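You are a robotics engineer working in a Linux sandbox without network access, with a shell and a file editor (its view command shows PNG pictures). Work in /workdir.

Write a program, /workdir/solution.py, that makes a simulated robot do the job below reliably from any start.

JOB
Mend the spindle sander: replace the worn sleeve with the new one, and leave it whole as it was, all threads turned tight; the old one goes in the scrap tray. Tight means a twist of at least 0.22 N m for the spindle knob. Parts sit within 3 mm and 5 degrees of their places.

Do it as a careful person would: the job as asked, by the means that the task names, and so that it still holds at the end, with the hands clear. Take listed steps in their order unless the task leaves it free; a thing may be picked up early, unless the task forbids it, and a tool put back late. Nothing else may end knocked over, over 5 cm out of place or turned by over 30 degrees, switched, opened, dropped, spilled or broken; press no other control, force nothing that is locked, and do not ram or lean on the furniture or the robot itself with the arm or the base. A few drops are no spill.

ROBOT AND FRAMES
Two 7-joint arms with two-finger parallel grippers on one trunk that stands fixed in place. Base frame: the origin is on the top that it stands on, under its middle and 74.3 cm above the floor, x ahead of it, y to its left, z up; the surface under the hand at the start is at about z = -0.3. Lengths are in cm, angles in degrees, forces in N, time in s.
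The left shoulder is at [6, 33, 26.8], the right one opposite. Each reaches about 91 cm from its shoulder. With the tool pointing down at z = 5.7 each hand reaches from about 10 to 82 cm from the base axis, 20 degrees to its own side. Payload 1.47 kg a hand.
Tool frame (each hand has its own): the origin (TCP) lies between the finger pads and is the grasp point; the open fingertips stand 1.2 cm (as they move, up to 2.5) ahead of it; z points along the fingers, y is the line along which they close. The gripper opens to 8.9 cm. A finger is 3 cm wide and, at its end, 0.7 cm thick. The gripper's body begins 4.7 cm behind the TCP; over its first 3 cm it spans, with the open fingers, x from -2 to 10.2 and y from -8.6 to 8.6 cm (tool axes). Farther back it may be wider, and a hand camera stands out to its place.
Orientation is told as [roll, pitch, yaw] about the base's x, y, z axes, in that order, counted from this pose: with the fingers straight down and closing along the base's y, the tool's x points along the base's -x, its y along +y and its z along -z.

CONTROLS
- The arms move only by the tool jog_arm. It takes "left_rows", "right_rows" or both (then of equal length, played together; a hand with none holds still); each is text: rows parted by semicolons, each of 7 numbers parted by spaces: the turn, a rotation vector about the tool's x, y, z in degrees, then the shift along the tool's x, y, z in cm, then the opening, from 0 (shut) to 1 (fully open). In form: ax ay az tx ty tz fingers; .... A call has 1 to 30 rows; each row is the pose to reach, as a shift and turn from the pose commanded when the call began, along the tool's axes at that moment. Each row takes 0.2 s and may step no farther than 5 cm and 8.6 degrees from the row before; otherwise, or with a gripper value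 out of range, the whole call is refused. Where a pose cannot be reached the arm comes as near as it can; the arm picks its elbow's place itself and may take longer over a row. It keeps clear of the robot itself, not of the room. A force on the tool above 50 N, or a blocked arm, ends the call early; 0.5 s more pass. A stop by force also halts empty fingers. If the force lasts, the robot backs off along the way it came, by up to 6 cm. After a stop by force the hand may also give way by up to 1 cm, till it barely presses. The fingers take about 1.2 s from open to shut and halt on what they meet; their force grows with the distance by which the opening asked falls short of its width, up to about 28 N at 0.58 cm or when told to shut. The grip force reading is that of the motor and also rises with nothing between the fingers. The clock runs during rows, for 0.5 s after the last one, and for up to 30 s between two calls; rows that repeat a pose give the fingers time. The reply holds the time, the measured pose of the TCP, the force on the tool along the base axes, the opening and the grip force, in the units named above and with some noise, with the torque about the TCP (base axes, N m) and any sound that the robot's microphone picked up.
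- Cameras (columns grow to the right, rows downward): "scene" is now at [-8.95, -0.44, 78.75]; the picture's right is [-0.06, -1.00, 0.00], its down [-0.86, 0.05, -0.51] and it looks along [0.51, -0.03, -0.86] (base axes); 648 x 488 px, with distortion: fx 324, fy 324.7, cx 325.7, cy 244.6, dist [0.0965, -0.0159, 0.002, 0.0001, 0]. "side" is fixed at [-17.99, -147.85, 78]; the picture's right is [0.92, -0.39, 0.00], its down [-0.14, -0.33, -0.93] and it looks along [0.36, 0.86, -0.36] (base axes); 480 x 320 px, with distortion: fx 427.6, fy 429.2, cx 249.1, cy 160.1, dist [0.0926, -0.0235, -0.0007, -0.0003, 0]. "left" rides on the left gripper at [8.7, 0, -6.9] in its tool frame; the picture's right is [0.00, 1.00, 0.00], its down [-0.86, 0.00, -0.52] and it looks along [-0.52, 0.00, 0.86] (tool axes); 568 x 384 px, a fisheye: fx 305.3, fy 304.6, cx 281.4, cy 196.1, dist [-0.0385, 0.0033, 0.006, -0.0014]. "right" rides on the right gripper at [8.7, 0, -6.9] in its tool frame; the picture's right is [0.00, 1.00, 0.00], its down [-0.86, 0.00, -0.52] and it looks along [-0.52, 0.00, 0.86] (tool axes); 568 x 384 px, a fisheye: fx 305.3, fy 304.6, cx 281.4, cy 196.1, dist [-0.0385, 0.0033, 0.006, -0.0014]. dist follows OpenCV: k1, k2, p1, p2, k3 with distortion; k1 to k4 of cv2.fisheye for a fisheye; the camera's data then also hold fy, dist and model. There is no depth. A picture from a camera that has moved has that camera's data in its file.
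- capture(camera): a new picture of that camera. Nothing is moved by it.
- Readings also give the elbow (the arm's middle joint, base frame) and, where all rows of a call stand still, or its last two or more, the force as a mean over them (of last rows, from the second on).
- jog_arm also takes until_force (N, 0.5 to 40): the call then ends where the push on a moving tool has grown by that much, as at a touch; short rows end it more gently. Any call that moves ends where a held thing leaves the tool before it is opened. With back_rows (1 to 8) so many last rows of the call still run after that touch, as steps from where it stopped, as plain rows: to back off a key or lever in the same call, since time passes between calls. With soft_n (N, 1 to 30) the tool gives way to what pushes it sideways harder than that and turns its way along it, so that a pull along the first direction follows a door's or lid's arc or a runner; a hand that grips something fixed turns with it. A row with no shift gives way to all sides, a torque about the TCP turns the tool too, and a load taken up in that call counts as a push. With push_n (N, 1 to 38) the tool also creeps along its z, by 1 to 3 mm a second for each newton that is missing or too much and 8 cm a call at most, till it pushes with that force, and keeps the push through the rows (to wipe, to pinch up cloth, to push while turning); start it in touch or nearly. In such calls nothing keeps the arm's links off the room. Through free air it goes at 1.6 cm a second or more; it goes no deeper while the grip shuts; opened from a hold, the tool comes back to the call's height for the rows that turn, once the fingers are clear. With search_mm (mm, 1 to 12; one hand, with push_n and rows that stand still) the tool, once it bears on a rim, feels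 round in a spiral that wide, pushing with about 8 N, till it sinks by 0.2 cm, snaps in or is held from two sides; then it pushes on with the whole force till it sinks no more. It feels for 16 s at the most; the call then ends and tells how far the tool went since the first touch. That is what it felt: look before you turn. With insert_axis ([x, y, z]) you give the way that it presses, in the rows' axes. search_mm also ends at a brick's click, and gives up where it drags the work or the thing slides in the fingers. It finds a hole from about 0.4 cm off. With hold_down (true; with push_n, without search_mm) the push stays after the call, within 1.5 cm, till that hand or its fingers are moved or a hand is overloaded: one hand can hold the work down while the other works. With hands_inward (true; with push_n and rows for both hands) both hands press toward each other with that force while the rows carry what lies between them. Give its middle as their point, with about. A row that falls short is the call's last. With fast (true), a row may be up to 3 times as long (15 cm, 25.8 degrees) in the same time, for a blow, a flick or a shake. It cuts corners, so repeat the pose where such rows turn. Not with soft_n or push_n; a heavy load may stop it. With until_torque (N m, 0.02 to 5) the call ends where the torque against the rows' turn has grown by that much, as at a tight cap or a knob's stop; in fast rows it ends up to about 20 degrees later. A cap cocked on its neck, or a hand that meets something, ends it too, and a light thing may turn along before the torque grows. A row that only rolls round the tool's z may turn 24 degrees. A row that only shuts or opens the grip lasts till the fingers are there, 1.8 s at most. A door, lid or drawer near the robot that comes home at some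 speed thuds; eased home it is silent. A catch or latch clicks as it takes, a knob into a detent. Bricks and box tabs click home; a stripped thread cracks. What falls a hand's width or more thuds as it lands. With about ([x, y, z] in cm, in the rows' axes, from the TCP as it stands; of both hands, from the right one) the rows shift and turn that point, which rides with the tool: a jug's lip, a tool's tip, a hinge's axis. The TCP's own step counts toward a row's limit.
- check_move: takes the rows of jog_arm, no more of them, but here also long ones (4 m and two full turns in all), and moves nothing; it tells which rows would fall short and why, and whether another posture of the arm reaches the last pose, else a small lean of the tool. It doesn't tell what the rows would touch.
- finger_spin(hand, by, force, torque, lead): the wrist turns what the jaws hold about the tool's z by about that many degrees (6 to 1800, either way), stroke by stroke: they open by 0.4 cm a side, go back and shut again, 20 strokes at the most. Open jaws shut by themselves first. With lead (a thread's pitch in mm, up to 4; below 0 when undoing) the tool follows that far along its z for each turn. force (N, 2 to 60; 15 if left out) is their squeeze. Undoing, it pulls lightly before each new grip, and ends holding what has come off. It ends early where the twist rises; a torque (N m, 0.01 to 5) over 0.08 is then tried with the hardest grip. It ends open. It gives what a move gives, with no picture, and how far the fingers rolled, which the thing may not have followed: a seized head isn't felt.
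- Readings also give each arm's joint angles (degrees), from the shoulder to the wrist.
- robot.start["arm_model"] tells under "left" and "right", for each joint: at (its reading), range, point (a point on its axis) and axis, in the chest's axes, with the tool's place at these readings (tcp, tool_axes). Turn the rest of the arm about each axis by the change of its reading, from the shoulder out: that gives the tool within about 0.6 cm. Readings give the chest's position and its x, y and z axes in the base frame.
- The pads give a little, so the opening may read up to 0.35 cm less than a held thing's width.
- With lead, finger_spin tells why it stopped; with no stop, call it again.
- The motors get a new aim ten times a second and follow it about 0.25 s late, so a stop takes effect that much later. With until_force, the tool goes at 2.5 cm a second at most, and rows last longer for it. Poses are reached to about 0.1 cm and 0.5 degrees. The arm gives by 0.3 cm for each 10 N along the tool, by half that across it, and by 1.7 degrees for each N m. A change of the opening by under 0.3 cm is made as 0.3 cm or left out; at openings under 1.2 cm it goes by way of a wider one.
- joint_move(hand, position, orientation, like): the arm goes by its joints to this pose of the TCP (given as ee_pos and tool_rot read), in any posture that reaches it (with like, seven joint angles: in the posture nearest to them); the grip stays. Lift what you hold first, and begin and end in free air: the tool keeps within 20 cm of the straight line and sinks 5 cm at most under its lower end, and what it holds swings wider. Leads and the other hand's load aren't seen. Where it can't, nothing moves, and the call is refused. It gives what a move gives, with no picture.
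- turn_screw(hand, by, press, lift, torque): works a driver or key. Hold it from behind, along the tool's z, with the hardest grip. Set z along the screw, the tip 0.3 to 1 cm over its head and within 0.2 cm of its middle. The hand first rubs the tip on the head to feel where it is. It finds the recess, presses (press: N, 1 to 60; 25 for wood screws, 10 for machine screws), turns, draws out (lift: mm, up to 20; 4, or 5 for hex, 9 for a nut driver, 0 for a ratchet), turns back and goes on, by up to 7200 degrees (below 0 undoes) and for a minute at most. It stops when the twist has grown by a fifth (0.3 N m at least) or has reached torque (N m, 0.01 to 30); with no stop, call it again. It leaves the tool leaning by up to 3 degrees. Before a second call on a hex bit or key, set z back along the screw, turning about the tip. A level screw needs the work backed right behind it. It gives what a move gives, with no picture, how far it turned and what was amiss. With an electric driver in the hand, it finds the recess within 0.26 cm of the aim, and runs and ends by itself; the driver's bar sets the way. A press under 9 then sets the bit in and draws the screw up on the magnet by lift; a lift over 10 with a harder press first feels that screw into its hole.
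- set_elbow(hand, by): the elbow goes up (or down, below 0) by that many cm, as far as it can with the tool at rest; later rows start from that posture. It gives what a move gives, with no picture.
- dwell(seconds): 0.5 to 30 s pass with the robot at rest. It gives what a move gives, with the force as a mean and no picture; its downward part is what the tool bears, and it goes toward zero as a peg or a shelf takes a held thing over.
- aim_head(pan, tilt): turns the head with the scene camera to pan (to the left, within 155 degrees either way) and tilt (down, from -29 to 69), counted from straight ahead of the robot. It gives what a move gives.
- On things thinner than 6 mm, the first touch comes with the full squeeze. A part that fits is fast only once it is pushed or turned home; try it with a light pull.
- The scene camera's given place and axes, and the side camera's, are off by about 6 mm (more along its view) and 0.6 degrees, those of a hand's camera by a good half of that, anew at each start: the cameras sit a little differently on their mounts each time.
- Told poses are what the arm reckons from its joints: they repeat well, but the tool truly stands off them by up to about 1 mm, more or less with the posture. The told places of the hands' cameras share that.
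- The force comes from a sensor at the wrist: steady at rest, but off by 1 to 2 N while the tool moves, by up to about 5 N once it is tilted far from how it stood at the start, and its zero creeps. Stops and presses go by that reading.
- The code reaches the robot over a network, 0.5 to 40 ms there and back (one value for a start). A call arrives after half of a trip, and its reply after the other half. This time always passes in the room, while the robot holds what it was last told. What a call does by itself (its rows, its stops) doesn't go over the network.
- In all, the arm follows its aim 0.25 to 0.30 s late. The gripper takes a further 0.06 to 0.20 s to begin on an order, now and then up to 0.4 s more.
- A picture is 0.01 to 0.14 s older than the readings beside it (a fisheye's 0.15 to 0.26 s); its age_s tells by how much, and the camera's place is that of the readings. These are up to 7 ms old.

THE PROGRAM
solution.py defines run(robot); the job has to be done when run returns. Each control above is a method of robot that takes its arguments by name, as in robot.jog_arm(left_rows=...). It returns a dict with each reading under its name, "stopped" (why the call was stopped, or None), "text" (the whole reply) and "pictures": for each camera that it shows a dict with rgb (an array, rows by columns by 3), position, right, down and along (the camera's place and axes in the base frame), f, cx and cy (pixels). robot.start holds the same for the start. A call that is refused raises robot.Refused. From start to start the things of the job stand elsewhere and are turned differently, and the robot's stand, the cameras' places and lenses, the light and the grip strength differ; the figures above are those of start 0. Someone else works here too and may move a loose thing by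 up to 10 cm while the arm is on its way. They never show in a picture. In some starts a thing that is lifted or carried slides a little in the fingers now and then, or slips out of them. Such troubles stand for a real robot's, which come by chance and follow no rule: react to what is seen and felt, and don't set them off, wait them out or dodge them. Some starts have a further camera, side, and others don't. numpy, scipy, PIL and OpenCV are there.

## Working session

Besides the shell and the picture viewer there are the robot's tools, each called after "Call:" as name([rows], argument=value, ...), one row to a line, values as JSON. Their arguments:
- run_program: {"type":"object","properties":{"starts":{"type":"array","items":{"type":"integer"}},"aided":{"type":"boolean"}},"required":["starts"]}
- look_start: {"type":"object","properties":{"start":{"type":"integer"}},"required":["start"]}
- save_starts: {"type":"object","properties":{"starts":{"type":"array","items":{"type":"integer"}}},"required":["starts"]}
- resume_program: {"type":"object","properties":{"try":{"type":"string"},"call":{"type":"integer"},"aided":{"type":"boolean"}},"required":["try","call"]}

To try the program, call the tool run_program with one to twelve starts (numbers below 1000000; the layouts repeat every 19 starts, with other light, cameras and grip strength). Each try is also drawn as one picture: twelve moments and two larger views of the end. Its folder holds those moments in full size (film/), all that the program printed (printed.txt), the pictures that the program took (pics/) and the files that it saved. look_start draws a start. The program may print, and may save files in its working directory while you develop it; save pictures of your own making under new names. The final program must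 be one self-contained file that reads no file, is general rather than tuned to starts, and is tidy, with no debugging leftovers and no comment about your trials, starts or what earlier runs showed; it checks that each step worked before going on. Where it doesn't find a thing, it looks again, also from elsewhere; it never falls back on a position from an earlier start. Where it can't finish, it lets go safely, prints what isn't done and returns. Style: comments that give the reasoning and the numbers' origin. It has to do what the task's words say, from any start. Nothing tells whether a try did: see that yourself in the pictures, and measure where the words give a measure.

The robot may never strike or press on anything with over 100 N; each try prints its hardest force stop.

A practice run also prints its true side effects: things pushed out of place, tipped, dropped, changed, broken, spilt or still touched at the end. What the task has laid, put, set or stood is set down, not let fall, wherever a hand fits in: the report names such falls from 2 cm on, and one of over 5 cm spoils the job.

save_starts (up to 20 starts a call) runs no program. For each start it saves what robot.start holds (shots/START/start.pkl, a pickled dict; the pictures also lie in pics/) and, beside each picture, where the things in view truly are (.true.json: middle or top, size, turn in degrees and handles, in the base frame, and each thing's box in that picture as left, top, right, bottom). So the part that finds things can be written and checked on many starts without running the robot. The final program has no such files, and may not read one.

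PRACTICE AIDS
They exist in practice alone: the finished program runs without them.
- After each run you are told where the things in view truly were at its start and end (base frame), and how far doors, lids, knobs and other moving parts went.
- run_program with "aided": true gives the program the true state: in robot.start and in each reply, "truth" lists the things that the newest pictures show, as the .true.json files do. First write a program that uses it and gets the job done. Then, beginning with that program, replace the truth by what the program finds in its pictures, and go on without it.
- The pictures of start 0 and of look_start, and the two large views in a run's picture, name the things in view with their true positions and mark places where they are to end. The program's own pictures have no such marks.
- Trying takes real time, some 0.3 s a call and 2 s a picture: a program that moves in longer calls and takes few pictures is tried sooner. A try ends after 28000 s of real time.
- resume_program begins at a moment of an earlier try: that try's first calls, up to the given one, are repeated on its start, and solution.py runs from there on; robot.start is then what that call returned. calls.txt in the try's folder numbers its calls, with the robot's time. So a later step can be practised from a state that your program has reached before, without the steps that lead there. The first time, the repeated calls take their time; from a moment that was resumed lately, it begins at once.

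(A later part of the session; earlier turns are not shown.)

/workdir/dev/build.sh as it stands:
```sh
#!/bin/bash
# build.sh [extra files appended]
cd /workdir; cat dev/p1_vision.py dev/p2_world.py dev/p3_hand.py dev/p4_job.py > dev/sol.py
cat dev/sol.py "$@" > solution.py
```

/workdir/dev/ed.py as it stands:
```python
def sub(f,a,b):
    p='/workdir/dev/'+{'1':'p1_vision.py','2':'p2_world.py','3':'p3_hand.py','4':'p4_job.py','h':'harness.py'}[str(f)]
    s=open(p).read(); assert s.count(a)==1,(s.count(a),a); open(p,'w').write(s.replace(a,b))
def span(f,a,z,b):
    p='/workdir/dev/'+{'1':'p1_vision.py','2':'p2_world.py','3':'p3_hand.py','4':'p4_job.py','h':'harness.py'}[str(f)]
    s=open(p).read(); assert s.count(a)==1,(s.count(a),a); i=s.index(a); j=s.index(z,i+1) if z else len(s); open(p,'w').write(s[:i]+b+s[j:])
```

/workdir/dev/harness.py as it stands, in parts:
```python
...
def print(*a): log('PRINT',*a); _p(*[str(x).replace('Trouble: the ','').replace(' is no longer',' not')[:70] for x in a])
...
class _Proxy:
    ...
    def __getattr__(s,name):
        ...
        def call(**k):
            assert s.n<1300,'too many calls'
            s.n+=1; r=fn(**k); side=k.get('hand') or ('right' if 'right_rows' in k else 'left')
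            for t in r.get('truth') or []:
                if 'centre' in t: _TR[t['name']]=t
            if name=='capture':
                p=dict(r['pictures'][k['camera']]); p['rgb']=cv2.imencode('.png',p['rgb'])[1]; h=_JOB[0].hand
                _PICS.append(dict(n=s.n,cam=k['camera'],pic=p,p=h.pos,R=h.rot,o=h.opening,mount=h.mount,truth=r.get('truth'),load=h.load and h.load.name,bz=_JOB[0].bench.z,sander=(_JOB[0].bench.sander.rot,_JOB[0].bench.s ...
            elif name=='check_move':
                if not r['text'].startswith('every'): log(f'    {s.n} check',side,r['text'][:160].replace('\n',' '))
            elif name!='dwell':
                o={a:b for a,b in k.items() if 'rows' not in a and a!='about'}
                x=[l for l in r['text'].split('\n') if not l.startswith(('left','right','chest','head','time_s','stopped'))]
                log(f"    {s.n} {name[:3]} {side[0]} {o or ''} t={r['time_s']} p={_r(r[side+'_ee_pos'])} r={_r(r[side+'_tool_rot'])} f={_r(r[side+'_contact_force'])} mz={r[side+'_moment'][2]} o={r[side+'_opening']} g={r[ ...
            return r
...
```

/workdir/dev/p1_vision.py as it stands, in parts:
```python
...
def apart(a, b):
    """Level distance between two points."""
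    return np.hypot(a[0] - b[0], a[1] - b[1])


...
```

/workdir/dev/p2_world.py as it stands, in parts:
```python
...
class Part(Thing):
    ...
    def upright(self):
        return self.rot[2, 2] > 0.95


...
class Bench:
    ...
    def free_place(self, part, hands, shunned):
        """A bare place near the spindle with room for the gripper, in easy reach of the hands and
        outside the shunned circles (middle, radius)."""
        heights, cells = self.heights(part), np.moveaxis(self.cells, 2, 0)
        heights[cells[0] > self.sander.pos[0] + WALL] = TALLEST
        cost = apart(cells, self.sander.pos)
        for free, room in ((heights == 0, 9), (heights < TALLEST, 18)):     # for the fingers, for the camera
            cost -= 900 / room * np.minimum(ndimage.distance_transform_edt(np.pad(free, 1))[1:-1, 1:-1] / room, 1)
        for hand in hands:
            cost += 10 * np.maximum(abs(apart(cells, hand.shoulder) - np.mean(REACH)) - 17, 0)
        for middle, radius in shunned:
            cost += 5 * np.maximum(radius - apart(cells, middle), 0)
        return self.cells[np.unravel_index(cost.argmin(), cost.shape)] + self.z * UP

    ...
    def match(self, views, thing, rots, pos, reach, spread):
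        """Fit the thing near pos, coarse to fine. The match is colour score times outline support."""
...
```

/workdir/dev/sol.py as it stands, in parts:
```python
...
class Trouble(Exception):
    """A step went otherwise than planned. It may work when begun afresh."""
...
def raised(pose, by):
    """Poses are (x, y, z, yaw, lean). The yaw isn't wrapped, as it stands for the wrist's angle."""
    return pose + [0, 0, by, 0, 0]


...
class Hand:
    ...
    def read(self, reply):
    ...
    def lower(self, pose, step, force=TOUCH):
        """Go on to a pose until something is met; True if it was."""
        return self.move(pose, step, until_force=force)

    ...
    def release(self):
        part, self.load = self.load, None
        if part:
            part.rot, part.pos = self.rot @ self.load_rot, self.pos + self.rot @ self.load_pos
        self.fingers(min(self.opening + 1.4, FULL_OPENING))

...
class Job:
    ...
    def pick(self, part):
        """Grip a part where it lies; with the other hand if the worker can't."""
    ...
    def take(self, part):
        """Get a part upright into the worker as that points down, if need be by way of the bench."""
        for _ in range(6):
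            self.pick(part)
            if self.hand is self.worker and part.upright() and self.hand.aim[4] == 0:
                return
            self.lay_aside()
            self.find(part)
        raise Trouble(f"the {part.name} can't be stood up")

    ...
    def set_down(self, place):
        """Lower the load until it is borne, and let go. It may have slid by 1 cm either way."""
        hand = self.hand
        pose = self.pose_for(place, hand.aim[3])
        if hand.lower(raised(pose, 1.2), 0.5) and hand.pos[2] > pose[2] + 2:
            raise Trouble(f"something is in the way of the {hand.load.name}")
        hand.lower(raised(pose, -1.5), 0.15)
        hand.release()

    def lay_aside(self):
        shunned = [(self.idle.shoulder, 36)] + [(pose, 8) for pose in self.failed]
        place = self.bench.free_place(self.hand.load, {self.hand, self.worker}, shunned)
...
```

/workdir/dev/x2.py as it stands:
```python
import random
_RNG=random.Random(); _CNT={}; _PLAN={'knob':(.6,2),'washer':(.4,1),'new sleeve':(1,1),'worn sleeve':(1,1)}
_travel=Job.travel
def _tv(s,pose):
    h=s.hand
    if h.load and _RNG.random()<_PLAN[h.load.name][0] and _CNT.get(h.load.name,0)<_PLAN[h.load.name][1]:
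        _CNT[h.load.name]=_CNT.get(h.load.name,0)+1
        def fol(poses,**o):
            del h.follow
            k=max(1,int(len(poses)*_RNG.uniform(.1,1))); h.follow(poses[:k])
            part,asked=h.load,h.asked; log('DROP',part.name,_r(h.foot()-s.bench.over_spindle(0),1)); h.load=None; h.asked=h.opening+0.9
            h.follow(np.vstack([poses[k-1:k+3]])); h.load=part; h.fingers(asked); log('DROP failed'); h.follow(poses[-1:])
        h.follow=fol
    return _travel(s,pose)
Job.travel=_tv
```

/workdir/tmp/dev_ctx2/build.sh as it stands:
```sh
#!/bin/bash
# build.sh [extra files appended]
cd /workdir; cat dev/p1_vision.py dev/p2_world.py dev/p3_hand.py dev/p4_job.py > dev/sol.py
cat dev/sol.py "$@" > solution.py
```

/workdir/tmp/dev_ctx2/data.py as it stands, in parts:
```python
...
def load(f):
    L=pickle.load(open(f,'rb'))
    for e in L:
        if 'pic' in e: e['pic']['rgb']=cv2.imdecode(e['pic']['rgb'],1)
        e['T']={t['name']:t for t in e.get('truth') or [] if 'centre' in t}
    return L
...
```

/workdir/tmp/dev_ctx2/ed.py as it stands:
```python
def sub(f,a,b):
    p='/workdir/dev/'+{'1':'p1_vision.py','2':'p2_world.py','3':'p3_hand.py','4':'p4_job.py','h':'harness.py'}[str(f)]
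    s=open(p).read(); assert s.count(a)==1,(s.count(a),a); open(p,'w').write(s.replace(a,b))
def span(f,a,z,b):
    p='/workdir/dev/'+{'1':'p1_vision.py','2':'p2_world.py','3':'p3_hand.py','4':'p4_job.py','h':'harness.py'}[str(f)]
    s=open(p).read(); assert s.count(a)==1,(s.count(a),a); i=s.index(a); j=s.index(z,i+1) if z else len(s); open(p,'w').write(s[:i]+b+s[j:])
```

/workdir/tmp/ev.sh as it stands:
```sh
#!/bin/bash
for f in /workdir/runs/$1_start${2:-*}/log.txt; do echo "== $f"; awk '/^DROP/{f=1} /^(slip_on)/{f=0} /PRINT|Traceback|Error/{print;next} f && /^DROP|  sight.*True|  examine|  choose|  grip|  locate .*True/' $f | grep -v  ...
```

```bash
cd /workdir; sed -i 's/s.n<1300/s.n<1600/' dev/harness.py; dev/build.sh dev/harness.py dev/x2.py; python -c "import solution"
```

```text
(no output)
```

Call:
run_program(starts=[0,3,9,5], aided=true)

```text
start 0: the program ran to its end; ended at 1402 s after 912 calls; force stops 0; side effects: none; picture: runs/031_start0/film.png
truly, at the start (base frame, cm): new sleeve middle [37.9, 17.8, 3.5], turned 21.0 degrees; drum washer middle [34.0, 0.5, 12.3], turned -91.0 degrees; spindle knob middle [34.0, 0.4, 14.0], turned -91.0 degrees; worn sleeve middle [34.0, 0.5, 8.1], turned -91.0 degrees; scrap tray top [33.7, -21.5, 0.1], turned -91.0 degrees; leaflet middle [56.5, -19.7, 13.0], turned -85.0 degrees; scrap tray middle [33.7, -21.5, 1.7], turned -91.0 degrees
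truly, at the end (base frame, cm): new sleeve middle [34.0, 0.5, 8.1], turned -109.0 degrees; drum washer middle [34.0, 0.5, 12.3], turned -103.0 degrees; spindle knob middle [34.1, 0.6, 14.0], turned 36.0 degrees; worn sleeve middle [33.4, -21.4, 3.9], turned -106.0 degrees; scrap tray top [33.7, -21.5, 0.1], turned -91.0 degrees; scrap tray middle [33.7, -21.5, 1.7], turned -91.0 degrees; leaflet middle [56.5, -19.7, 13.0], turned -85.0 degrees
worn sleeve not in the fingers
new sleeve not in the fingers
new sleeve not in the fingers
new sleeve not in the fingers
washer not in the fingers
The sander has its new sleeve and the knob is tight; the worn sleeve i

start 3: the program ran to its end; ended at 2563 s after 1600 calls; force stops 0; side effects: none; picture: runs/031_start3/film.png
truly, at the start (base frame, cm): new sleeve middle [25.7, 20.0, 3.2], turned -161.0 degrees; drum washer middle [26.3, 0.5, 12.1], turned -86.0 degrees; spindle knob middle [26.3, 0.4, 13.8], turned -86.0 degrees; worn sleeve middle [26.3, 0.5, 7.8], turned -86.0 degrees; scrap tray top [27.7, -21.4, -0.2], turned -86.0 degrees; leaflet middle [48.4, -23.6, 12.7], turned -86.0 degrees; scrap tray middle [27.7, -21.4, 1.4], turned -86.0 degrees; pale diagonal middle [34.2, 42.7, 1.3], turned -86.0 degrees; pale diagonal middle [29.7, 42.4, 1.3], turned -86.0 degrees
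truly, at the end (base frame, cm): new sleeve middle [25.7, 20.0, 3.2], turned -161.0 degrees; drum washer middle [26.3, 0.5, 12.1], turned -86.0 degrees; spindle knob middle [47.7, -9.1, 1.3], turned -165.0 degrees; worn sleeve middle [26.3, 0.5, 7.8], turned -86.0 degrees; scrap tray top [27.7, -21.4, -0.2], turned -86.0 degrees; leaflet middle [53.2, 60.5, 12.7], turned -86.0 degrees; pale diagonal middle [34.2, 42.7, 1.3], turned -86.0 degrees; pale diagonal middle [29.7, 42.4, 1.3], turned -86.0 degrees; diagonal holder middle [27.5, 42.2, 0.2], turned -86.0 degrees; pale diagonal middle [25.2, 42.1, 1.3], turned -86.0 degrees; pale diagonal middle [20.8, 41.8, 1.3], turned -86.0 degrees
knob not in the fingers
knob is nowhere to be seen
knob is nowhere to be seen
CRASH 13, in call
    assert s.n<1600,'too many calls'
           ^^^^^^^^
AssertionError: too many calls

start 9: the program ran to its end; ended at 2363 s after 1600 calls; force stops 0; side effects: sleeve worn on the floor; sleeve worn was dropped, not set down; picture: runs/031_start9/film.png
truly, at the start (base frame, cm): new sleeve middle [27.1, 20.2, 3.4], turned -10.0 degrees; drum washer middle [26.7, 4.7, 12.2], turned -97.0 degrees; spindle knob middle [26.7, 4.6, 13.9], turned -97.0 degrees; worn sleeve middle [26.7, 4.7, 8.0], turned -97.0 degrees; scrap tray top [24.1, -17.1, 0.0], turned -97.0 degrees; leaflet middle [47.5, -16.4, 12.8], turned -103.0 degrees; scrap tray middle [24.1, -17.1, 1.6], turned -97.0 degrees
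truly, at the end (base frame, cm): rubber drum middle [26.7, 4.7, 7.9], turned -97.0 degrees; new sleeve middle [27.1, 20.2, 3.4], turned -10.0 degrees; drum washer middle [48.1, 18.0, 0.0], turned -43.0 degrees; spindle knob middle [38.3, 23.0, 0.8], turned 14.0 degrees; worn sleeve middle [36.5, -46.2, -72.3], turned -176.0 degrees; scrap tray top [24.1, -17.2, 0.0], turned -97.0 degrees; pale diagonal middle [28.9, 46.2, 1.5], turned -97.0 degrees; pale diagonal middle [33.4, 45.7, 1.5], turned -97.0 degrees; pale diagonal middle [37.9, 45.2, 1.5], turned -97.0 degrees; diagonal holder middle [35.6, 45.4, 0.4], turned -97.0 degrees; pale diagonal middle [42.3, 44.6, 1.5], turned -97.0 degrees; leaflet middle [64.3, 58.6, 12.8], turned -97.0 degrees
washer not in the fingers
worn sleeve not in the fingers
worn sleeve can't be stood up
worn sleeve is nowhere to be seen
worn sleeve is nowhere to be seen
worn sleeve is nowhere to be seen
CRASH 13, in call
    assert s.n<1600,'too many calls'
           ^^^^^^^^
AssertionError: too many calls

start 5: the program ran to its end; ended at 2535 s after 1600 calls; force stops 0; side effects: sleeve worn was dropped, not set down; picture: runs/031_start5/film.png
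truly, at the start (base frame, cm): new sleeve middle [25.2, 20.8, 3.4], turned -116.0 degrees; drum washer middle [34.5, -0.3, 12.2], turned -86.0 degrees; spindle knob middle [34.5, -0.5, 13.9], turned -86.0 degrees; worn sleeve middle [34.5, -0.3, 8.0], turned -86.0 degrees; scrap tray top [36.0, -22.3, 0.0], turned -86.0 degrees; scrap tray middle [36.0, -22.3, 1.6], turned -86.0 degrees; leaflet middle [58.6, -19.1, 12.8], turned -81.0 degrees
truly, at the end (base frame, cm): new sleeve middle [34.4, -0.4, 8.0], turned 23.0 degrees; drum washer middle [34.5, -0.2, 12.2], turned -93.0 degrees; spindle knob middle [53.7, -5.1, 1.1], turned 99.0 degrees; worn sleeve middle [35.8, -22.2, 3.8], turned 127.0 degrees; scrap tray top [36.0, -22.3, 0.0], turned -86.0 degrees; scrap tray middle [36.0, -22.3, 1.6], turned -86.0 degrees; leaflet middle [58.6, -19.1, 12.8], turned -81.0 degrees; pale diagonal middle [33.4, 41.2, 1.5], turned -86.0 degrees; pale diagonal middle [28.9, 40.9, 1.5], turned -86.0 degrees; pale diagonal middle [37.9, 41.5, 1.5], turned -86.0 degrees; leaflet middle [61.4, 59.6, 12.8], turned -86.0 degrees; diagonal holder middle [35.7, 41.4, 0.4], turned -86.0 degrees; pale diagonal middle [42.4, 41.8, 1.5], turned -86.0 degrees; short strip holder middle [25.1, 86.7, 0.4], turned -86.0 degrees
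knob not in the fingers
washer not in the fingers
worn sleeve not in the fingers
new sleeve not in the fingers
new sleeve can't be stood up
knob not in the fingers
knob is nowhere to be seen
CRASH 13, in call
    assert s.n<1600,'too many calls'
           ^^^^^^^^
AssertionError: too many calls
```

```bash
cd /workdir; tmp/ev.sh 031 0 60 | grep -v "examine.*False"; tmp/ev.sh 031 9 70| grep -v "examine.*False";  tmp/ev.sh 031 5 100| grep -v "examine.*False"; tmp/ev.sh 031 3 3
```

```text
== /workdir/runs/031_start0/log.txt
DROP worn [1.6,-13,14.8]
  sight scrap tray True ([0.48],1) tilt=0.0 err=[-0.16,0.18,-2.03] tt=0
  examine worn True at [38,-7,4] ([0.34,0.05,0.03],4) tilt=0.1 err=[-0.02,-0.04,-0.04] tt=0
  choose right [35.7,-12.4,6.7,225.3,0]
  grip worn sup=([0.84],1) in=[0.07,0.02,3.21]
  choose right [33.5,-21.3,7.1,210.3,0]
  sight worn True ([0.58],1) tilt=0.0 err=[-0,-0.03,-0.03] tt=0
  sight new True ([0.65],1) tilt=0.0 err=[-0.04,-0.02,0.01] tt=0
  choose left [37.9,17.8,6.7,150.1,0]
  grip new sup=([0.97],1) in=[0.09,0.04,3.12]
  choose left [33.9,0.6,20.4,135.1,0]
DROP new [3.9,17.2,5.7]
  examine new True at [41,24,-0] ([0.92,0.04,0],4) tilt=89.9 err=[-0.08,-0.01,0.01] tt=90
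  choose left [41.6,25.4,2.9,247.4,-15]
  grip new sup=([0.9],1) in=[-2.02,0.05,1.56]
  choose left [19.2,9.9,2.7,202.4,-15]
  examine new True at [17,9,-0] ([0.92,0.91,0.03],4) tilt=89.5 err=[-0.02,-0.04,-0.02] tt=90
  choose left [19.1,10,2.9,202.3,-15]
  grip new sup=([0.92],1) in=[-2,0.02,1.67]
  choose left [19.2,9.9,2.8,202.3,-15.5]
  examine new True at [17,9,-0] ([0.91,0.91,0.03],4) tilt=89.7 err=[0.03,-0.01,-0.02] tt=90
  choose left [19,9.9,2.9,202.4,-15]
  grip new sup=([0.91],1) in=[-1.97,0.03,1.7]
  choose left [19.2,9.9,2.9,202.4,-15.2]
  examine new True at [17,9,-0] ([0.93,0.92,0.04],4) tilt=89.9 err=[-0.01,-0.02,-0.02] tt=90
  choose left [19.1,9.9,2.8,202.3,-15]
  grip new sup=([0.91],1) in=[-2.02,0.04,1.69]
  choose left [19.2,9.9,2.8,202.3,-15.1]
  examine new True at [18,9,-0] ([0.91,0.91,0.04],4) tilt=90.2 err=[-0.01,0.02,-0.03] tt=90
  choose left [19.1,9.9,2.8,202.5,-15]
  grip new sup=([0.9],1) in=[-2.08,0,1.61]
  choose left [19.2,9.9,2.8,202.5,-15]
  examine new True at [16,8,-0] ([0.93,0.04,0.04],4) tilt=89.9 err=[0.03,0.05,-0.07] tt=90
  choose left [19.8,10.2,2.8,202.5,-15]
  grip new sup=([0.91],1) in=[-2,-0.01,1.6]
  choose left [19.2,9.9,2.8,202.5,-15.1]
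  examine new True at [18,9,-0] ([0.93,0.04,0],4) tilt=90.1 err=[-0.02,-0,-0.05] tt=90
  choose left [17.5,9.2,2.8,23,0]
  grip new sup=([0.99],1) in=[-2.05,0.03,1.05]
  choose left [26.8,16.3,2.8,53,0]
  examine new True at [28,17,-0] ([0.93,0.04,0],4) tilt=90.1 err=[0,-0.01,-0.05] tt=90
  choose left [26.5,15.9,2.7,53.2,-30]
  grip new sup=([0.52],1) in=[-1.76,0.06,2.21]
  choose left [27.9,17.4,6.7,83.2,45]
== /workdir/runs/031_start9/log.txt
DROP washer [-0,-0.1,14.4]
  locate washer seated=True sup=([0.76],1) z=12.22 yaw=0
  choose left [26.7,4.8,13.3,90,0]
  grip washer sup=([],0) in=[0.05,0.03,1.07]
  choose left [48,18,1.1,150,0]
  sight washer True ([0.81],1) tilt=0.0 err=[-0.11,0.09,0.02] tt=0
  sight scrap tray True ([0.39],1) tilt=0.0 err=[0.03,0.05,-2.01] tt=0
  locate worn seated=True sup=([],0) z=4.60 yaw=0
  choose right [26.7,4.8,11.2,195,0]
  grip worn sup=([],0) in=[-0.04,-0.01,3.18]
  choose right [24.1,-17,7,195,0]
DROP worn [-0.4,-15.2,14.7]
  sight scrap tray True ([0.43],1) tilt=0.0 err=[-0.14,-0.11,-2.01] tt=0
  examine worn True at [27,-9,-0] ([0.44,0.13,0.08],4) tilt=55.3 err=[0.03,0.01,-0.05] tt=54
  choose right [27.1,-5.7,7.6,82.8,0]
  grip worn sup=([0.72],1) in=[1.72,-0.07,2.3]
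  choose right [13.7,-6.6,2.5,367.8,34.8]
  examine worn True at [12,-7,-0] ([0.79,0.2,0.07],4) tilt=91.0 err=[0.04,0.07,0.14] tt=90
  choose right [13.2,-6.6,2.9,187.8,0]
  grip worn sup=([0.96],1) in=[-2.15,-0.03,1.16]
  choose right [13.2,-6.7,2.9,187.8,0]
  examine worn True at [10,-7,-0] ([0.78,0.2,0.06],4) tilt=90.8 err=[0.02,0.07,0.12] tt=90
  choose right [13,-6.9,2.9,187.7,0]
  grip worn sup=([0.96],1) in=[-2.14,-0.04,1.08]
  choose right [13.2,-6.7,2.7,187.7,0]
  examine worn True at [12,-6,-0] ([0.81,0.2,0.07],4) tilt=91.2 err=[0.01,0.09,0.14] tt=90
  choose right [13,-6.7,2.9,187.7,0]
  grip worn sup=([0.91],1) in=[-2.16,-0,1.13]
  choose right [13.2,-6.7,2.8,187.7,0]
  examine worn True at [12,-6,-0] ([0.82,0.21,0.07],4) tilt=88.8 err=[0.03,0.11,0.09] tt=90
  choose right [13,-6.7,2.8,187.2,0]
  grip worn sup=([0.97],1) in=[-2.14,-0.03,1.08]
  choose right [13.2,-6.8,2.8,187.2,0]
  examine worn True at [12,-6,-0] ([0.8,0.21,0.07],4) tilt=91.3 err=[0.08,0.1,0.11] tt=90
  choose right [13.1,-6.7,2.9,187,0]
  grip worn sup=([0.92],1) in=[-2.09,0.02,1.1]
  choose right [13.1,-6.7,2.8,187,0]
  examine worn True at [12,-6,-0] ([0.8,0.22,0.07],4) tilt=91.2 err=[0.06,0.04,0.09] tt=90
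Trouble: the worn can't be stood up
  sight scrap tray True ([0.47],1) tilt=0.0 err=[0.21,0.27,-2.01] tt=0
  examine worn True at [12,-6,-0] ([0.81,0.23,0.06],4) tilt=91.3 err=[0.05,0.04,0.12] tt=90
  choose right [13.2,-6.7,2.8,366.8,15]
  grip worn sup=([0.81],1) in=[2,-0.02,1.74]
  choose right [36.3,-54.4,2.7,276.8,16.4]
Trouble: the worn is nowhere to be seen
  sight scrap tray True ([0.42],1) tilt=0.0 err=[0.03,0.11,-2] tt=0
== /workdir/runs/031_start5/log.txt
DROP knob [1.7,17.2,14.7]
  examine knob True at [41,20,-0] ([0.97,0.87,0.69],7) tilt=179.2 err=[0.1,0.09,0.19] tt=180
  locate washer seated=True sup=([],0) z=12.20 yaw=0
  choose left [34.5,-0.3,13.3,150,0]
  grip washer sup=([],0) in=[0.03,-0.04,1.11]
  choose left [51,18,1.1,150,0]
DROP washer [0,0,15.5]
  locate washer seated=True sup=([0.81],1) z=12.23 yaw=0
  choose left [34.5,-0.3,13.4,120,0]
  grip washer sup=([],0) in=[-0.02,-0.05,1.2]
  choose left [34,29,1.2,105,0]
  sight washer True ([0.82],1) tilt=0.0 err=[-0.03,0.02,0.04] tt=0
  sight scrap tray True ([0.46],1) tilt=0.0 err=[-0.24,-0.18,-2.12] tt=0
  locate worn seated=True sup=([],0) z=4.60 yaw=0
  choose right [34.4,-0.4,11.1,195,0]
  grip worn sup=([],0) in=[0.02,0.01,3.21]
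  choose right [35.7,-22.5,6.9,195,0]
DROP worn [2.3,-17.7,15.3]
  sight scrap tray True ([0.43],1) tilt=0.0 err=[-0.32,0.14,-2.13] tt=0
  examine worn True at [37,-25,-1] ([0.75,0.44,0.09],4) tilt=90.6 err=[-0.09,-0.12,0.15] tt=90
  choose right [36.5,-21.8,3.3,273.1,-15]
  grip worn sup=([0.55],1) in=[-2.04,-0.02,1.73]
  choose right [16.9,-6.6,2.7,273.1,-14.3]
  examine worn True at [17,-7,-1] ([0.85,0.61,0.06],4) tilt=90.5 err=[0.01,-0.12,0.11] tt=90
  choose right [16.9,-6,2.7,272.9,-30]
  grip worn sup=([0.92],1) in=[-1.83,-0.03,2.16]
  choose right [16.5,-8.5,6.5,317.9,45]
  sight worn True ([0.65],1) tilt=0.0 err=[-0.13,-0.06,-0.12] tt=180
  choose right [17.2,-9.2,6.5,239.9,0]
  grip worn sup=([0.92],1) in=[-0.07,-0.07,3.19]
  choose right [35.8,-22.1,6.9,239.9,0]
  sight worn True ([0.57],1) tilt=0.0 err=[-0.08,0.03,-0.12] tt=180
  sight new True ([0.68],1) tilt=0.0 err=[-0.02,-0.02,-0.01] tt=0
  choose left [25.2,20.8,6.6,150.2,0]
  grip new sup=([0.94],1) in=[-0.1,0.01,3.26]
  choose left [34.6,-0.3,20.4,150.2,0]
DROP new [-0.4,2.4,14.9]
  examine new True at [33,8,4] ([0.89,0.21,0.06],4) tilt=90.4 err=[-0.02,0.05,0.12] tt=90
  choose left [33.1,8.1,7.4,278.2,0]
  grip new sup=([0.99],1) in=[-2.1,-0.02,1.05]
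  choose left [51.8,19.9,2.7,248.2,0]
  examine new True at [51,18,-0] ([0.93,0.14,0.03],4) tilt=89.9 err=[0.05,0.04,0.06] tt=90
  choose left [50,15.7,2.7,67.9,-15]
  grip new sup=([0.92],1) in=[-2.05,0.05,1.53]
  choose left [50.2,15.8,2.6,67.9,-14.9]
  examine new True at [52,19,-0] ([0.93,0.13,0.04],4) tilt=89.9 err=[-0,0.05,0.07] tt=90
  choose left [50.2,15.9,2.7,67.9,-15]
  grip new sup=([0.92],1) in=[-2.02,-0,1.6]
  choose left [50.1,15.8,2.6,67.9,-14.8]
  examine new True at [51,19,-0] ([0.93,0.18,0.04],4) tilt=90.0 err=[0.03,0.04,0.07] tt=90
  choose left [50.1,15.9,2.7,67.8,-15]
  grip new sup=([0.92],1) in=[-2.06,0,1.64]
  choose left [50.1,15.8,2.7,67.8,-15]
  examine new True at [51,17,-0] ([0.93,0.16,0.05],4) tilt=90.0 err=[0.01,0.06,0.09] tt=90
  choose left [50.1,15.9,2.7,67.8,-15]
  grip new sup=([0.92],1) in=[-2.03,-0.01,1.62]
  choose left [50.1,15.8,2.7,67.8,-15]
  examine new True at [52,19,-0] ([0.93,0.14,0.05],4) tilt=89.9 err=[0.06,0.06,0.09] tt=90
  choose left [50.2,16,2.7,67.6,-15]
  grip new sup=([0.92],1) in=[-2.1,0,1.61]
  choose left [50.1,15.7,2.6,67.6,-14.9]
  examine new True at [51,18,-0] ([0.93,0.13,0.04],4) tilt=90.0 err=[-0.01,0.02,0.07] tt=90
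Trouble: the new can't be stood up
  examine new True at [52,19,-0] ([0.93,0.17,0.04],4) tilt=90.2 err=[-0.02,0.03,0.07] tt=90
  choose left [51.9,20.1,2.8,247.4,0]
  grip new sup=([0.99],1) in=[-2.14,-0.01,1.01]
  choose left [19,9.8,2.6,202.4,0]
  examine new True at [16,8,-0] ([0.92,0.27,0.04],4) tilt=89.9 err=[-0.05,0.02,0.08] tt=90
  choose left [19.4,9.9,2.6,202.2,-30]
  grip new sup=([0.77],1) in=[-1.85,-0.04,2.2]
  choose left [16.5,8.5,6.6,52.2,45]
  sight new True ([0.67],1) tilt=0.0 err=[0,-0,-0.01] tt=0
  choose left [17,9.2,6.6,120.1,0]
  grip new sup=([0.96],1) in=[0.03,-0.08,3.26]
  choose left [34.4,-0.3,20.4,120.1,0]
DROP knob [4.7,19.1,15.8]
== /workdir/runs/031_start3/log.txt
DROP knob [10.8,9.4,14.8]
  examine knob False at [35,7,-1] ([0,0,0],7) err=[-13.06,16.51,-1.88] tt=90
  examine knob False at [37,-1,4] ([0.08,0.06,0.05],7) err=[-10.56,8.01,2.72] tt=90
```

```bash
cd /workdir; python - <<'E'
import glob,re
n=0;bad=[]
for f in glob.glob('runs/02[27-9]*/log.txt')+glob.glob('runs/03*/log.txt'):
    L=open(f).read().split('\n')
    for i,l in enumerate(L):
        if l.startswith('set_down'):
            j=i+1
            while 'until_force' in L[j]: j+=1
            n+=1
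            if 'stopped' not in L[j-1]: bad.append((f,L[j-1][:170]))
print(n,len(bad)); [print(b) for b in bad]
E
```

```text
123 1
('runs/031_start9/log.txt', "    452 jog r {'until_force': 2.5} t=702.0 p=[36.21, -54.35, 1.25] r=[-0.2, 16.3, -83.3] f=[0.3, -0.1, -0.3] mz=0.0 o=4.03 g=3.6 q3,7=-51,-168  ")
```

```bash
cd /workdir/dev; python - <<'E'
from ed import *
sub(4,'''        hand.lower(raised(pose, -1.5), 0.15)
        hand.release()

    def lay_aside(self):
        shunned = [(self.idle.shoulder, 36)] + [(pose, 8) for pose in self.failed]''','''        if not hand.lower(raised(pose, -1.8), 0.15):
            raise Trouble(f"nothing bears the {hand.load.name}")
        hand.release()

    def lay_aside(self, tried=()):
        shunned = [(self.idle.shoulder, 36)] + [(place, 8) for place in (*self.failed, *tried)]''')
sub(4,'''        for _ in range(6):
            self.pick(part)
            if self.hand is self.worker and part.upright() and self.hand.aim[4] == 0:
                return
            self.lay_aside()
''','''        tried = []
        for _ in range(6):
            self.pick(part)
            if self.hand is self.worker and part.upright() and self.hand.aim[4] == 0:
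                return
            tried.append(part.pos)      # elsewhere the hand may have more room to lean
            self.lay_aside(tried)
''')
sub(2,'''        cost = apart(cells, self.sander.pos)
''','''        cost = apart(cells, self.sander.pos)
        cost += 20 * np.maximum(cost - 32, 0)   # farther out, the wood that was seen may not be the bench's
''')
E
sed -i "s/_PLAN=.*/_PLAN={'knob':(.7,1),'washer':(.5,1),'new sleeve':(.7,1),'worn sleeve':(.5,1)}/" x2.py; cd ..; dev/build.sh dev/harness.py dev/x2.py; python -c "import solution"
```

```text
(no output)
```

Call:
run_program(starts=[2,4,8,10], aided=true)

```text
start 2: the program ran to its end; ended at 582 s after 372 calls; force stops 0; side effects: none; picture: runs/032_start2/film.png
truly, at the start (base frame, cm): new sleeve middle [43.6, 23.3, 3.8], turned -58.0 degrees; drum washer middle [32.8, 1.1, 12.6], turned -94.0 degrees; spindle knob middle [32.8, 1.0, 14.3], turned -94.0 degrees; worn sleeve middle [32.8, 1.1, 8.4], turned -94.0 degrees; scrap tray top [31.1, -20.8, 0.4], turned -94.0 degrees; leaflet middle [58.2, -25.9, 13.2], turned -93.0 degrees; scrap tray middle [31.1, -20.8, 2.0], turned -94.0 degrees; pale diagonal middle [37.8, 42.4, 1.9], turned -94.0 degrees; pale diagonal middle [33.3, 42.7, 1.9], turned -94.0 degrees; pale diagonal middle [42.3, 42.0, 1.9], turned -94.0 degrees; diagonal holder middle [40.0, 42.2, 0.8], turned -94.0 degrees; pale diagonal middle [46.7, 41.7, 1.9], turned -94.0 degrees
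truly, at the end (base frame, cm): new sleeve middle [32.8, 1.1, 8.4], turned -80.0 degrees; drum washer middle [32.8, 1.2, 12.6], turned -151.0 degrees; spindle knob middle [32.9, 1.2, 14.3], turned 35.0 degrees; worn sleeve middle [31.2, -20.7, 4.2], turned -64.0 degrees; scrap tray top [31.1, -20.8, 0.4], turned -94.0 degrees; scrap tray middle [31.1, -20.8, 2.0], turned -94.0 degrees; leaflet middle [58.2, -25.9, 13.2], turned -93.0 degrees
washer not in the fingers
new sleeve not in the fingers
washer not in the fingers
The sander has its new sleeve and the knob is tight; the worn sleeve i

start 4: the program ran to its end; ended at 980 s after 618 calls; force stops 0; side effects: sleeve worn was dropped, not set down; picture: runs/032_start4/film.png
truly, at the start (base frame, cm): new sleeve middle [40.3, 11.1, 3.4], turned 23.0 degrees; drum washer middle [25.8, 0.9, 12.2], turned -97.0 degrees; spindle knob middle [25.8, 0.8, 13.9], turned -97.0 degrees; worn sleeve middle [25.8, 0.9, 8.0], turned -97.0 degrees; scrap tray top [23.1, -20.9, 0.0], turned -97.0 degrees; leaflet middle [45.8, -28.0, 12.8], turned -100.0 degrees; pale diagonal middle [41.5, 40.8, 1.5], turned -97.0 degrees; scrap tray middle [23.1, -20.9, 1.6], turned -97.0 degrees; pale diagonal middle [37.0, 41.4, 1.5], turned -97.0 degrees
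truly, at the end (base frame, cm): new sleeve middle [25.8, 1.0, 8.0], turned 22.0 degrees; drum washer middle [25.8, 1.0, 12.2], turned -31.0 degrees; spindle knob middle [25.7, 0.8, 13.9], turned -120.0 degrees; worn sleeve middle [23.2, -21.0, 3.8], turned -136.0 degrees; scrap tray top [23.1, -20.9, 0.0], turned -97.0 degrees; scrap tray middle [23.1, -20.9, 1.6], turned -97.0 degrees; leaflet middle [45.8, -28.0, 12.8], turned -100.0 degrees
knob not in the fingers
worn sleeve not in the fingers
new sleeve not where it was seen
new sleeve not in the fingers
washer not in the fingers
washer not in the fingers
The sander has its new sleeve and the knob is tight; the worn sleeve i

start 8: the program ran to its end; ended at 1290 s after 858 calls; force stops 0; side effects: none; picture: runs/032_start8/film.png
truly, at the start (base frame, cm): new sleeve middle [44.4, 21.7, 2.8], turned -131.0 degrees; drum washer middle [22.9, 9.4, 11.7], turned -91.0 degrees; spindle knob middle [22.9, 9.2, 13.4], turned -91.0 degrees; worn sleeve middle [22.9, 9.4, 7.4], turned -91.0 degrees; scrap tray top [22.5, -12.6, -0.6], turned -91.0 degrees; leaflet middle [48.3, -8.3, 12.3], turned -83.0 degrees; pale diagonal middle [34.4, 50.7, 0.9], turned -91.0 degrees; pale diagonal middle [29.9, 50.7, 0.9], turned -91.0 degrees; pale diagonal middle [25.4, 50.8, 0.9], turned -91.0 degrees; diagonal holder middle [27.6, 50.8, -0.2], turned -91.0 degrees; pale diagonal middle [20.9, 50.9, 0.9], turned -91.0 degrees; scrap tray middle [22.5, -12.6, 1.0], turned -91.0 degrees
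truly, at the end (base frame, cm): new sleeve middle [22.9, 9.4, 7.4], turned -147.0 degrees; drum washer middle [22.9, 9.4, 11.7], turned -93.0 degrees; spindle knob middle [22.8, 9.5, 13.4], turned 136.0 degrees; worn sleeve middle [22.7, -12.5, 3.2], turned -92.0 degrees; scrap tray top [22.5, -12.6, -0.6], turned -91.0 degrees; scrap tray middle [22.5, -12.6, 1.0], turned -91.0 degrees; leaflet middle [48.3, -8.3, 12.3], turned -83.0 degrees
washer not in the fingers
washer is nowhere to be seen
The sander has its new sleeve and the knob is tight; the worn sleeve i

start 10: the program ran to its end; ended at 1017 s after 638 calls; force stops 0; side effects: none; picture: runs/032_start10/film.png
truly, at the start (base frame, cm): new sleeve middle [35.3, 30.2, 2.9], turned 118.0 degrees; drum washer middle [33.0, 13.1, 11.7], turned -89.0 degrees; spindle knob middle [33.0, 13.0, 13.4], turned -89.0 degrees; worn sleeve middle [33.0, 13.1, 7.5], turned -89.0 degrees; scrap tray top [33.5, -8.9, -0.5], turned -89.0 degrees; leaflet middle [60.3, -7.5, 12.4], turned -85.0 degrees; scrap tray middle [33.5, -8.9, 1.1], turned -89.0 degrees; pale diagonal middle [38.3, 54.8, 1.0], turned -89.0 degrees; pale diagonal middle [33.8, 54.7, 1.0], turned -89.0 degrees; pale diagonal middle [42.8, 54.9, 1.0], turned -89.0 degrees; pale diagonal middle [29.3, 54.6, 1.0], turned -89.0 degrees; diagonal holder middle [36.0, 54.7, -0.1], turned -89.0 degrees
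truly, at the end (base frame, cm): new sleeve middle [32.9, 13.2, 7.5], turned 117.0 degrees; drum washer middle [33.0, 13.2, 11.7], turned -167.0 degrees; spindle knob middle [33.1, 13.2, 13.4], turned 31.0 degrees; worn sleeve middle [33.7, -8.8, 3.3], turned -134.0 degrees; scrap tray top [33.5, -8.9, -0.5], turned -88.0 degrees; scrap tray middle [33.5, -8.9, 1.1], turned -88.0 degrees; leaflet middle [60.3, -7.5, 12.4], turned -85.0 degrees
worn sleeve not in the fingers
worn sleeve not in the fingers
washer not in the fingers
washer not where it was seen
washer not in the fingers
knob not in the fingers
The sander has its new sleeve and the knob is tight; the worn sleeve i
```

```bash
cd /workdir; tmp/ev.sh 032 8 60 | awk '/examine.*False/{c++; if(c>3) next} {print}'; tmp/ev.sh 032 4 100| grep -i -A1 "knob" | grep -v "examine.*False" | grep -v "^--"; tmp/ev.sh 032 10 100 | grep -v "examine.*False" | tail -32; grep -B4 "worn sleeve is no longer in the f" runs/032_start10/log.txt | tail -6 | cut -c1-220
```

```text
== /workdir/runs/032_start8/log.txt
DROP washer [-0,-0.1,17.7]
  examine washer False at [22,17,4] ([0.02,0.02,0.02],4) err=[-0.41,7.39,-8.02] tt=0
  examine washer False at [30,17,4] ([0.06,0.03,0.02],4) err=[7.09,7.39,-8.02] tt=0
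  sight washer True ([0.66],1) tilt=0.0 err=[-10.64,-37.94,-12.17] tt=0
  examine washer False at [29,6,4] ([0.03,0.02,0.01],4) err=[6.59,-3.11,-8] tt=0
  sight washer True ([0.52,0.39,0.37],20) tilt=0.0 err=[-0.76,1.36,-7.57] tt=0
  sight washer True ([0.54,0.35,0.3],15) tilt=0.0 err=[9.27,18.24,-12.17] tt=0
  sight washer True ([0.52,0.33,0.3],19) tilt=0.0 err=[1.34,-0.38,-7.55] tt=0
Trouble: the washer is nowhere to be seen
  locate washer seated=True sup=([0.66],1) z=12.23 yaw=0
  choose left [22.9,9.3,12.9,90,0]
  grip washer sup=([],0) in=[-0.01,0.03,1.15]
  choose left [32,38,0.7,90,0]
  sight washer True ([0.66],1) tilt=0.0 err=[-0.02,-0.05,0.04] tt=0
  sight scrap tray True ([0.48],1) tilt=0.0 err=[0.18,0.21,-1.9] tt=0
  locate worn seated=True sup=([],0) z=4.60 yaw=0
  choose right [22.9,9.4,10.7,255,0]
  grip worn sup=([],0) in=[-0,-0.03,3.2]
  choose right [22.7,-12.4,6.6,255,0]
  sight worn True ([0.57],1) tilt=0.0 err=[0.1,0.11,0.11] tt=0
  sight new True ([0.51],1) tilt=0.0 err=[0.04,-0.09,0.08] tt=0
  choose left [44.4,21.6,6.1,150.1,0]
  grip new sup=([0.93],1) in=[0.01,0.01,3.23]
  choose left [22.9,9.3,19.9,135.1,0]
The sander has its new and the knob is tight; the worn sleeve is in the scrap tray.
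DROP knob [1.8,3.2,14.8]
  examine knob True at [35,2,-0] ([0.71,0.71,0.31],7) tilt=57.2 err=[0.13,0.11,0.3] tt=57
  locate washer seated=True sup=([],0) z=12.20 yaw=0
The sander has its new and the knob is tight; the worn sleeve is in the scrap tray.
  examine worn True at [13,-8,-1] ([0.75,0.15,0.05],4) tilt=90.1 err=[0.05,-0.03,0.11] tt=90
  choose right [14.4,-8.7,2.1,323.9,45]
  grip worn sup=([0.68],1) in=[1.47,0.03,2.56]
  choose right [15.9,5.1,6.2,263.9,-30]
  sight scrap tray True ([0.47],1) tilt=0.0 err=[0.17,0.14,-2.02] tt=0
  examine worn True at [16,-6,-1] ([0.7,0.39,0.08],4) tilt=95.0 err=[0.07,-0.01,0.15] tt=90
  choose right [18.6,-10,2.3,304.6,45]
  grip worn sup=([0.66],1) in=[1.38,-0.02,2.75]
  choose right [17.9,-2.5,6.3,259.6,-30]
  sight worn True ([0.64],1) tilt=0.0 err=[0.08,0.04,-0.01] tt=180
  choose right [18.1,-1.7,6.1,255.1,0]
  grip worn sup=([0.95],1) in=[-0.07,0,3.2]
  choose right [33.7,-8.7,6.5,255.1,0]
  sight worn True ([0.6],1) tilt=0.0 err=[0.03,-0.02,-0.01] tt=180
  sight new True ([0.69],1) tilt=0.0 err=[0.1,0.03,0] tt=0
  choose left [35.4,30.2,6.1,179.9,0]
  grip new sup=([0.96],1) in=[-0.06,0.07,3.16]
  choose left [33.1,13.2,19.9,179.9,0]
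Trouble: the washer is no longer where it was seen
DROP knob [13.1,16.9,13.7]
  examine knob True at [50,29,-1] ([0.97,0.81,0.61],7) tilt=179.5 err=[0.19,-0.05,0.22] tt=180
  choose left [50,29,2,276.1,-30]
  grip knob sup=([0.71],1) in=[0.21,-0.11,1.59]
  choose left [32.3,32.4,2.2,111.1,45]
  examine knob True at [33,32,-1] ([0.84,0.53,0.26],7) tilt=88.8 err=[-0.11,-0.03,0.09] tt=90
  choose left [33.5,31.3,1.9,289.8,45]
  grip knob sup=([0.74],1) in=[0.14,-0.01,1.62]
  choose left [40,37.4,2,274.8,-30]
  sight knob True ([0.9],1) tilt=0.0 err=[0.03,0.05,0.04] tt=0
  choose left [40.2,37.5,1.9,183.6,0]
  grip knob sup=([0.83],1) in=[0.03,0.17,1.62]
The sander has its new and the knob is tight; the worn sleeve is in the scrap tray.
--
  grip worn sleeve sup=([0.68], 1) in=[1.47, 0.03, 2.56]
  choose right [15.9, 5.1, 6.2, 263.9, -30.0]
    311 jog r  t=483.3 p=[14.3, -8.77, 16.7] r=[0.0, 44.9, -36.1] f=[-0.3, -0.1, 0.3] mz=-0.02 o=4.03 g=5.6 q3,7=-25,-121  
    312 jog r  t=485.1 p=[15.38, -1.86, 20.16] r=[-0.2, 7.1, -66.6] f=[-0.5, 0.4, -0.1] mz=0.01 o=3.81 g=0.0 q3,7=19,-57 stopped in row 7 (right hand): the held thing left the tool; the commanded pose is now the measured
PRINT Trouble: the worn sleeve is no longer in the fingers
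```

```bash
cd /workdir; grep -B5 "new sleeve is no longer in the f" runs/031_start0/log.txt | tail -13 | cut -c1-200; for r in 032_start2 032_start4 032_start10; do grep -B3 "washer is no longer in the f" runs/$r/log.txt | cut -c1-170 | tail -4; done; grep -h "locate washer" runs/032_start8/log.txt
```

```text
    685 jog l  t=1031.5 p=[19.84, 10.12, 2.82] r=[-0.1, -15.0, -157.4] f=[-0.2, 0.2, -0.2] mz=0.03 o=5.67 g=0.0 q3,7=35,42  
    686 jog l  t=1032.7 p=[19.85, 10.12, 2.82] r=[0.0, -15.0, -157.4] f=[-0.1, 0.1, 0.2] mz=0.03 o=3.99 g=5.8 q3,7=35,42  
  grip new sleeve sup=([0.91], 1) in=[-2.0, -0.01, 1.6]
  choose left [19.2, 9.9, 2.8, 202.5, -15.1]
    688 jog l  t=1034.9 p=[19.85, 10.18, 11.96] r=[0.2, -14.8, -157.4] f=[-0.1, 0.3, -0.2] mz=0.03 o=3.89 g=0.0 q3,7=29,46 stopped in row 9 (left hand): the held thing left the tool; the commanded pos
PRINT Trouble: the new sleeve is no longer in the fingers
--
    752 jog l  t=1133.0 p=[26.58, 16.21, 2.71] r=[0.1, -30.1, 53.0] f=[0.7, 0.3, 0.0] mz=0.05 o=5.67 g=0.1 q3,7=26,-33  
    753 jog l  t=1134.4 p=[26.58, 16.19, 2.72] r=[0.1, -30.1, 53.1] f=[0.6, 0.5, 0.3] mz=0.04 o=4.03 g=6.6 q3,7=26,-32  
  grip new sleeve sup=([0.52], 1) in=[-1.76, 0.06, 2.21]
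  choose left [27.9, 17.4, 6.7, 83.2, 45.0]
    755 jog l  t=1136.7 p=[26.54, 16.22, 12.82] r=[0.0, -29.9, 53.1] f=[0.5, 0.6, -0.2] mz=0.02 o=3.76 g=0.1 q3,7=22,-55 stopped in row 9 (left hand): the held thing left the tool; the commanded pose 
PRINT Trouble: the new sleeve is no longer in the fingers
  grip washer sup=([0.94], 1) in=[-0.02, -0.05, 1.94]
  choose left [32.9, 1.1, 16.2, 135.0, 0.0]
    272 jog l  t=414.5 p=[56.39, 6.02, 9.0] r=[0.0, 0.0, 135.2] f=[0.5, -0.1, -0.1] mz=0.01 o=0.51 g=1.6 q3,7=4,-15 stopped in row 6 (left hand): the held thing left the 
PRINT Trouble: the washer is no longer in the fingers
  choose left [25.8, 0.8, 15.7, 165.0, 0.0]
    472 jog l  t=730.6 p=[31.1, 19.28, 15.5] r=[0.3, -0.1, 150.0] f=[0.2, -0.2, -0.3] mz=-0.01 o=4.64 g=26.7 q3,7=9,-6  
    473 jog l  t=731.8 p=[31.09, 16.56, 16.66] r=[0.2, 0.0, 152.4] f=[0.3, -0.3, 0.0] mz=0.0 o=2.64 g=1.5 q3,7=12,-1 stopped in row 4 (left hand): the held thing left the
PRINT Trouble: the washer is no longer in the fingers
  grip washer sup=([0.97], 1) in=[-0.03, 0.0, 1.87]
  choose left [33.0, 13.2, 15.2, 195.0, 0.0]
    448 jog l  t=682.4 p=[38.93, 39.0, 16.27] r=[-0.1, 0.1, -165.1] f=[0.2, -0.1, -0.2] mz=0.0 o=2.41 g=1.8 q3,7=4,3 stopped in row 14 (left hand): the held thing left th
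PRINT Trouble: the washer is no longer in the fingers
  locate washer seated=True sup=([], 0) z=12.20 yaw=0
  locate washer seated=True sup=([0.66], 1) z=12.23 yaw=0
  locate washer seated=False sup=([], 0) z=0.01 yaw=0
  locate washer seated=True sup=([0.86], 1) z=12.23 yaw=0
```

```bash
cd /workdir; python - <<'E'
import glob,re,numpy as np
from collections import Counter
tot=Counter(); out=[]
for f in sorted(glob.glob('runs/01[89]*/log.txt')+glob.glob('runs/0[23]*/log.txt')):
    g=None
    for l in open(f):
        m=re.match(r'  (grip|check_load) (.*?) sup=.*? in=(\[.*?\])',l)
        if m:
            v=np.array(eval(m[3]))
            if m[1]=='grip': g=v; first=True
            elif g is not None:
                tot[m[2]]+=first; first=False
                if np.linalg.norm(v-g)>0.3: out.append((m[2][:4],f[5:-8].replace('_start','s'),(v-g).round(1).tolist()))
                g=v
print(tot)
for n in ('worn','new ','wash','knob'): print(n,[o[1:] for o in out if o[0]==n])
E
```

```text
Counter({'knob': 59, 'worn sleeve': 40, 'new sleeve': 31, 'washer': 29})
worn [('019s4', [0.0, -0.1, 0.4])]
new  [('019s10', [0.6, -0.0, -0.8]), ('019s10', [-0.5, 0.0, 0.5]), ('019s12', [0.4, 0.0, -0.4]), ('019s12', [-0.5, -0.0, -0.5]), ('019s16', [-0.3, 0.0, 0.3]), ('019s16', [-0.2, 0.0, -1.5]), ('019s4', [0.4, 0.0, -0.6]), ('019s4', [-0.2, 0.0, 0.3]), ('022s18', [-0.2, 0.0, 0.3]), ('022s2', [-0.2, -0.0, 0.2]), ('022s2', [-0.2, -0.0, -0.9]), ('022s6', [-0.2, -0.1, 0.2]), ('022s6', [0.1, 0.0, -0.8]), ('027s30', [0.2, 0.0, -0.5]), ('027s34', [0.2, 0.0, -0.4]), ('032s4', [0.1, 0.0, -0.7])]
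wash [('019s1', [0.0, -0.0, -0.7]), ('019s16', [0.1, 0.0, 0.5]), ('022s17', [-0.0, 0.0, -0.5]), ('022s2', [0.0, 0.0, 0.6]), ('022s6', [0.0, -0.0, -0.5]), ('027s34', [-0.1, 0.0, -1.0]), ('031s5', [-0.0, -0.0, -0.5]), ('032s4', [0.0, -0.1, -0.5])]
knob [('019s5', [-0.3, -0.0, 0.2]), ('021s2', [-1.1, -0.0, -0.3]), ('022s17', [-0.5, -0.0, 0.4]), ('022s2', [-0.1, 0.0, 0.4]), ('022s3', [-0.4, 0.0, 0.4]), ('022s6', [-0.4, -0.0, 0.4]), ('022s7', [-0.4, -0.0, 0.5]), ('022s8', [-0.4, 0.0, 0.3]), ('025s1', [-0.4, -0.0, 0.4]), ('025s1', [-0.5, 0.0, 0.4]), ('025s1', [0.4, 0.0, -0.3]), ('025s1', [-0.4, -0.0, 0.2]), ('025s16', [-0.6, 0.0, 0.5]), ('025s16', [-0.4, -0.0, 0.4]), ('025s5', [-0.4, 0.1, 0.3]), ('026s2', [-0.5, 0.2, 0.4]), ('026s7', [-0.4, -0.0, 0.3]), ('026s7', [-0.4, -0.1, 0.3]), ('032s4', [0.2, -0.0, -0.3])]
```

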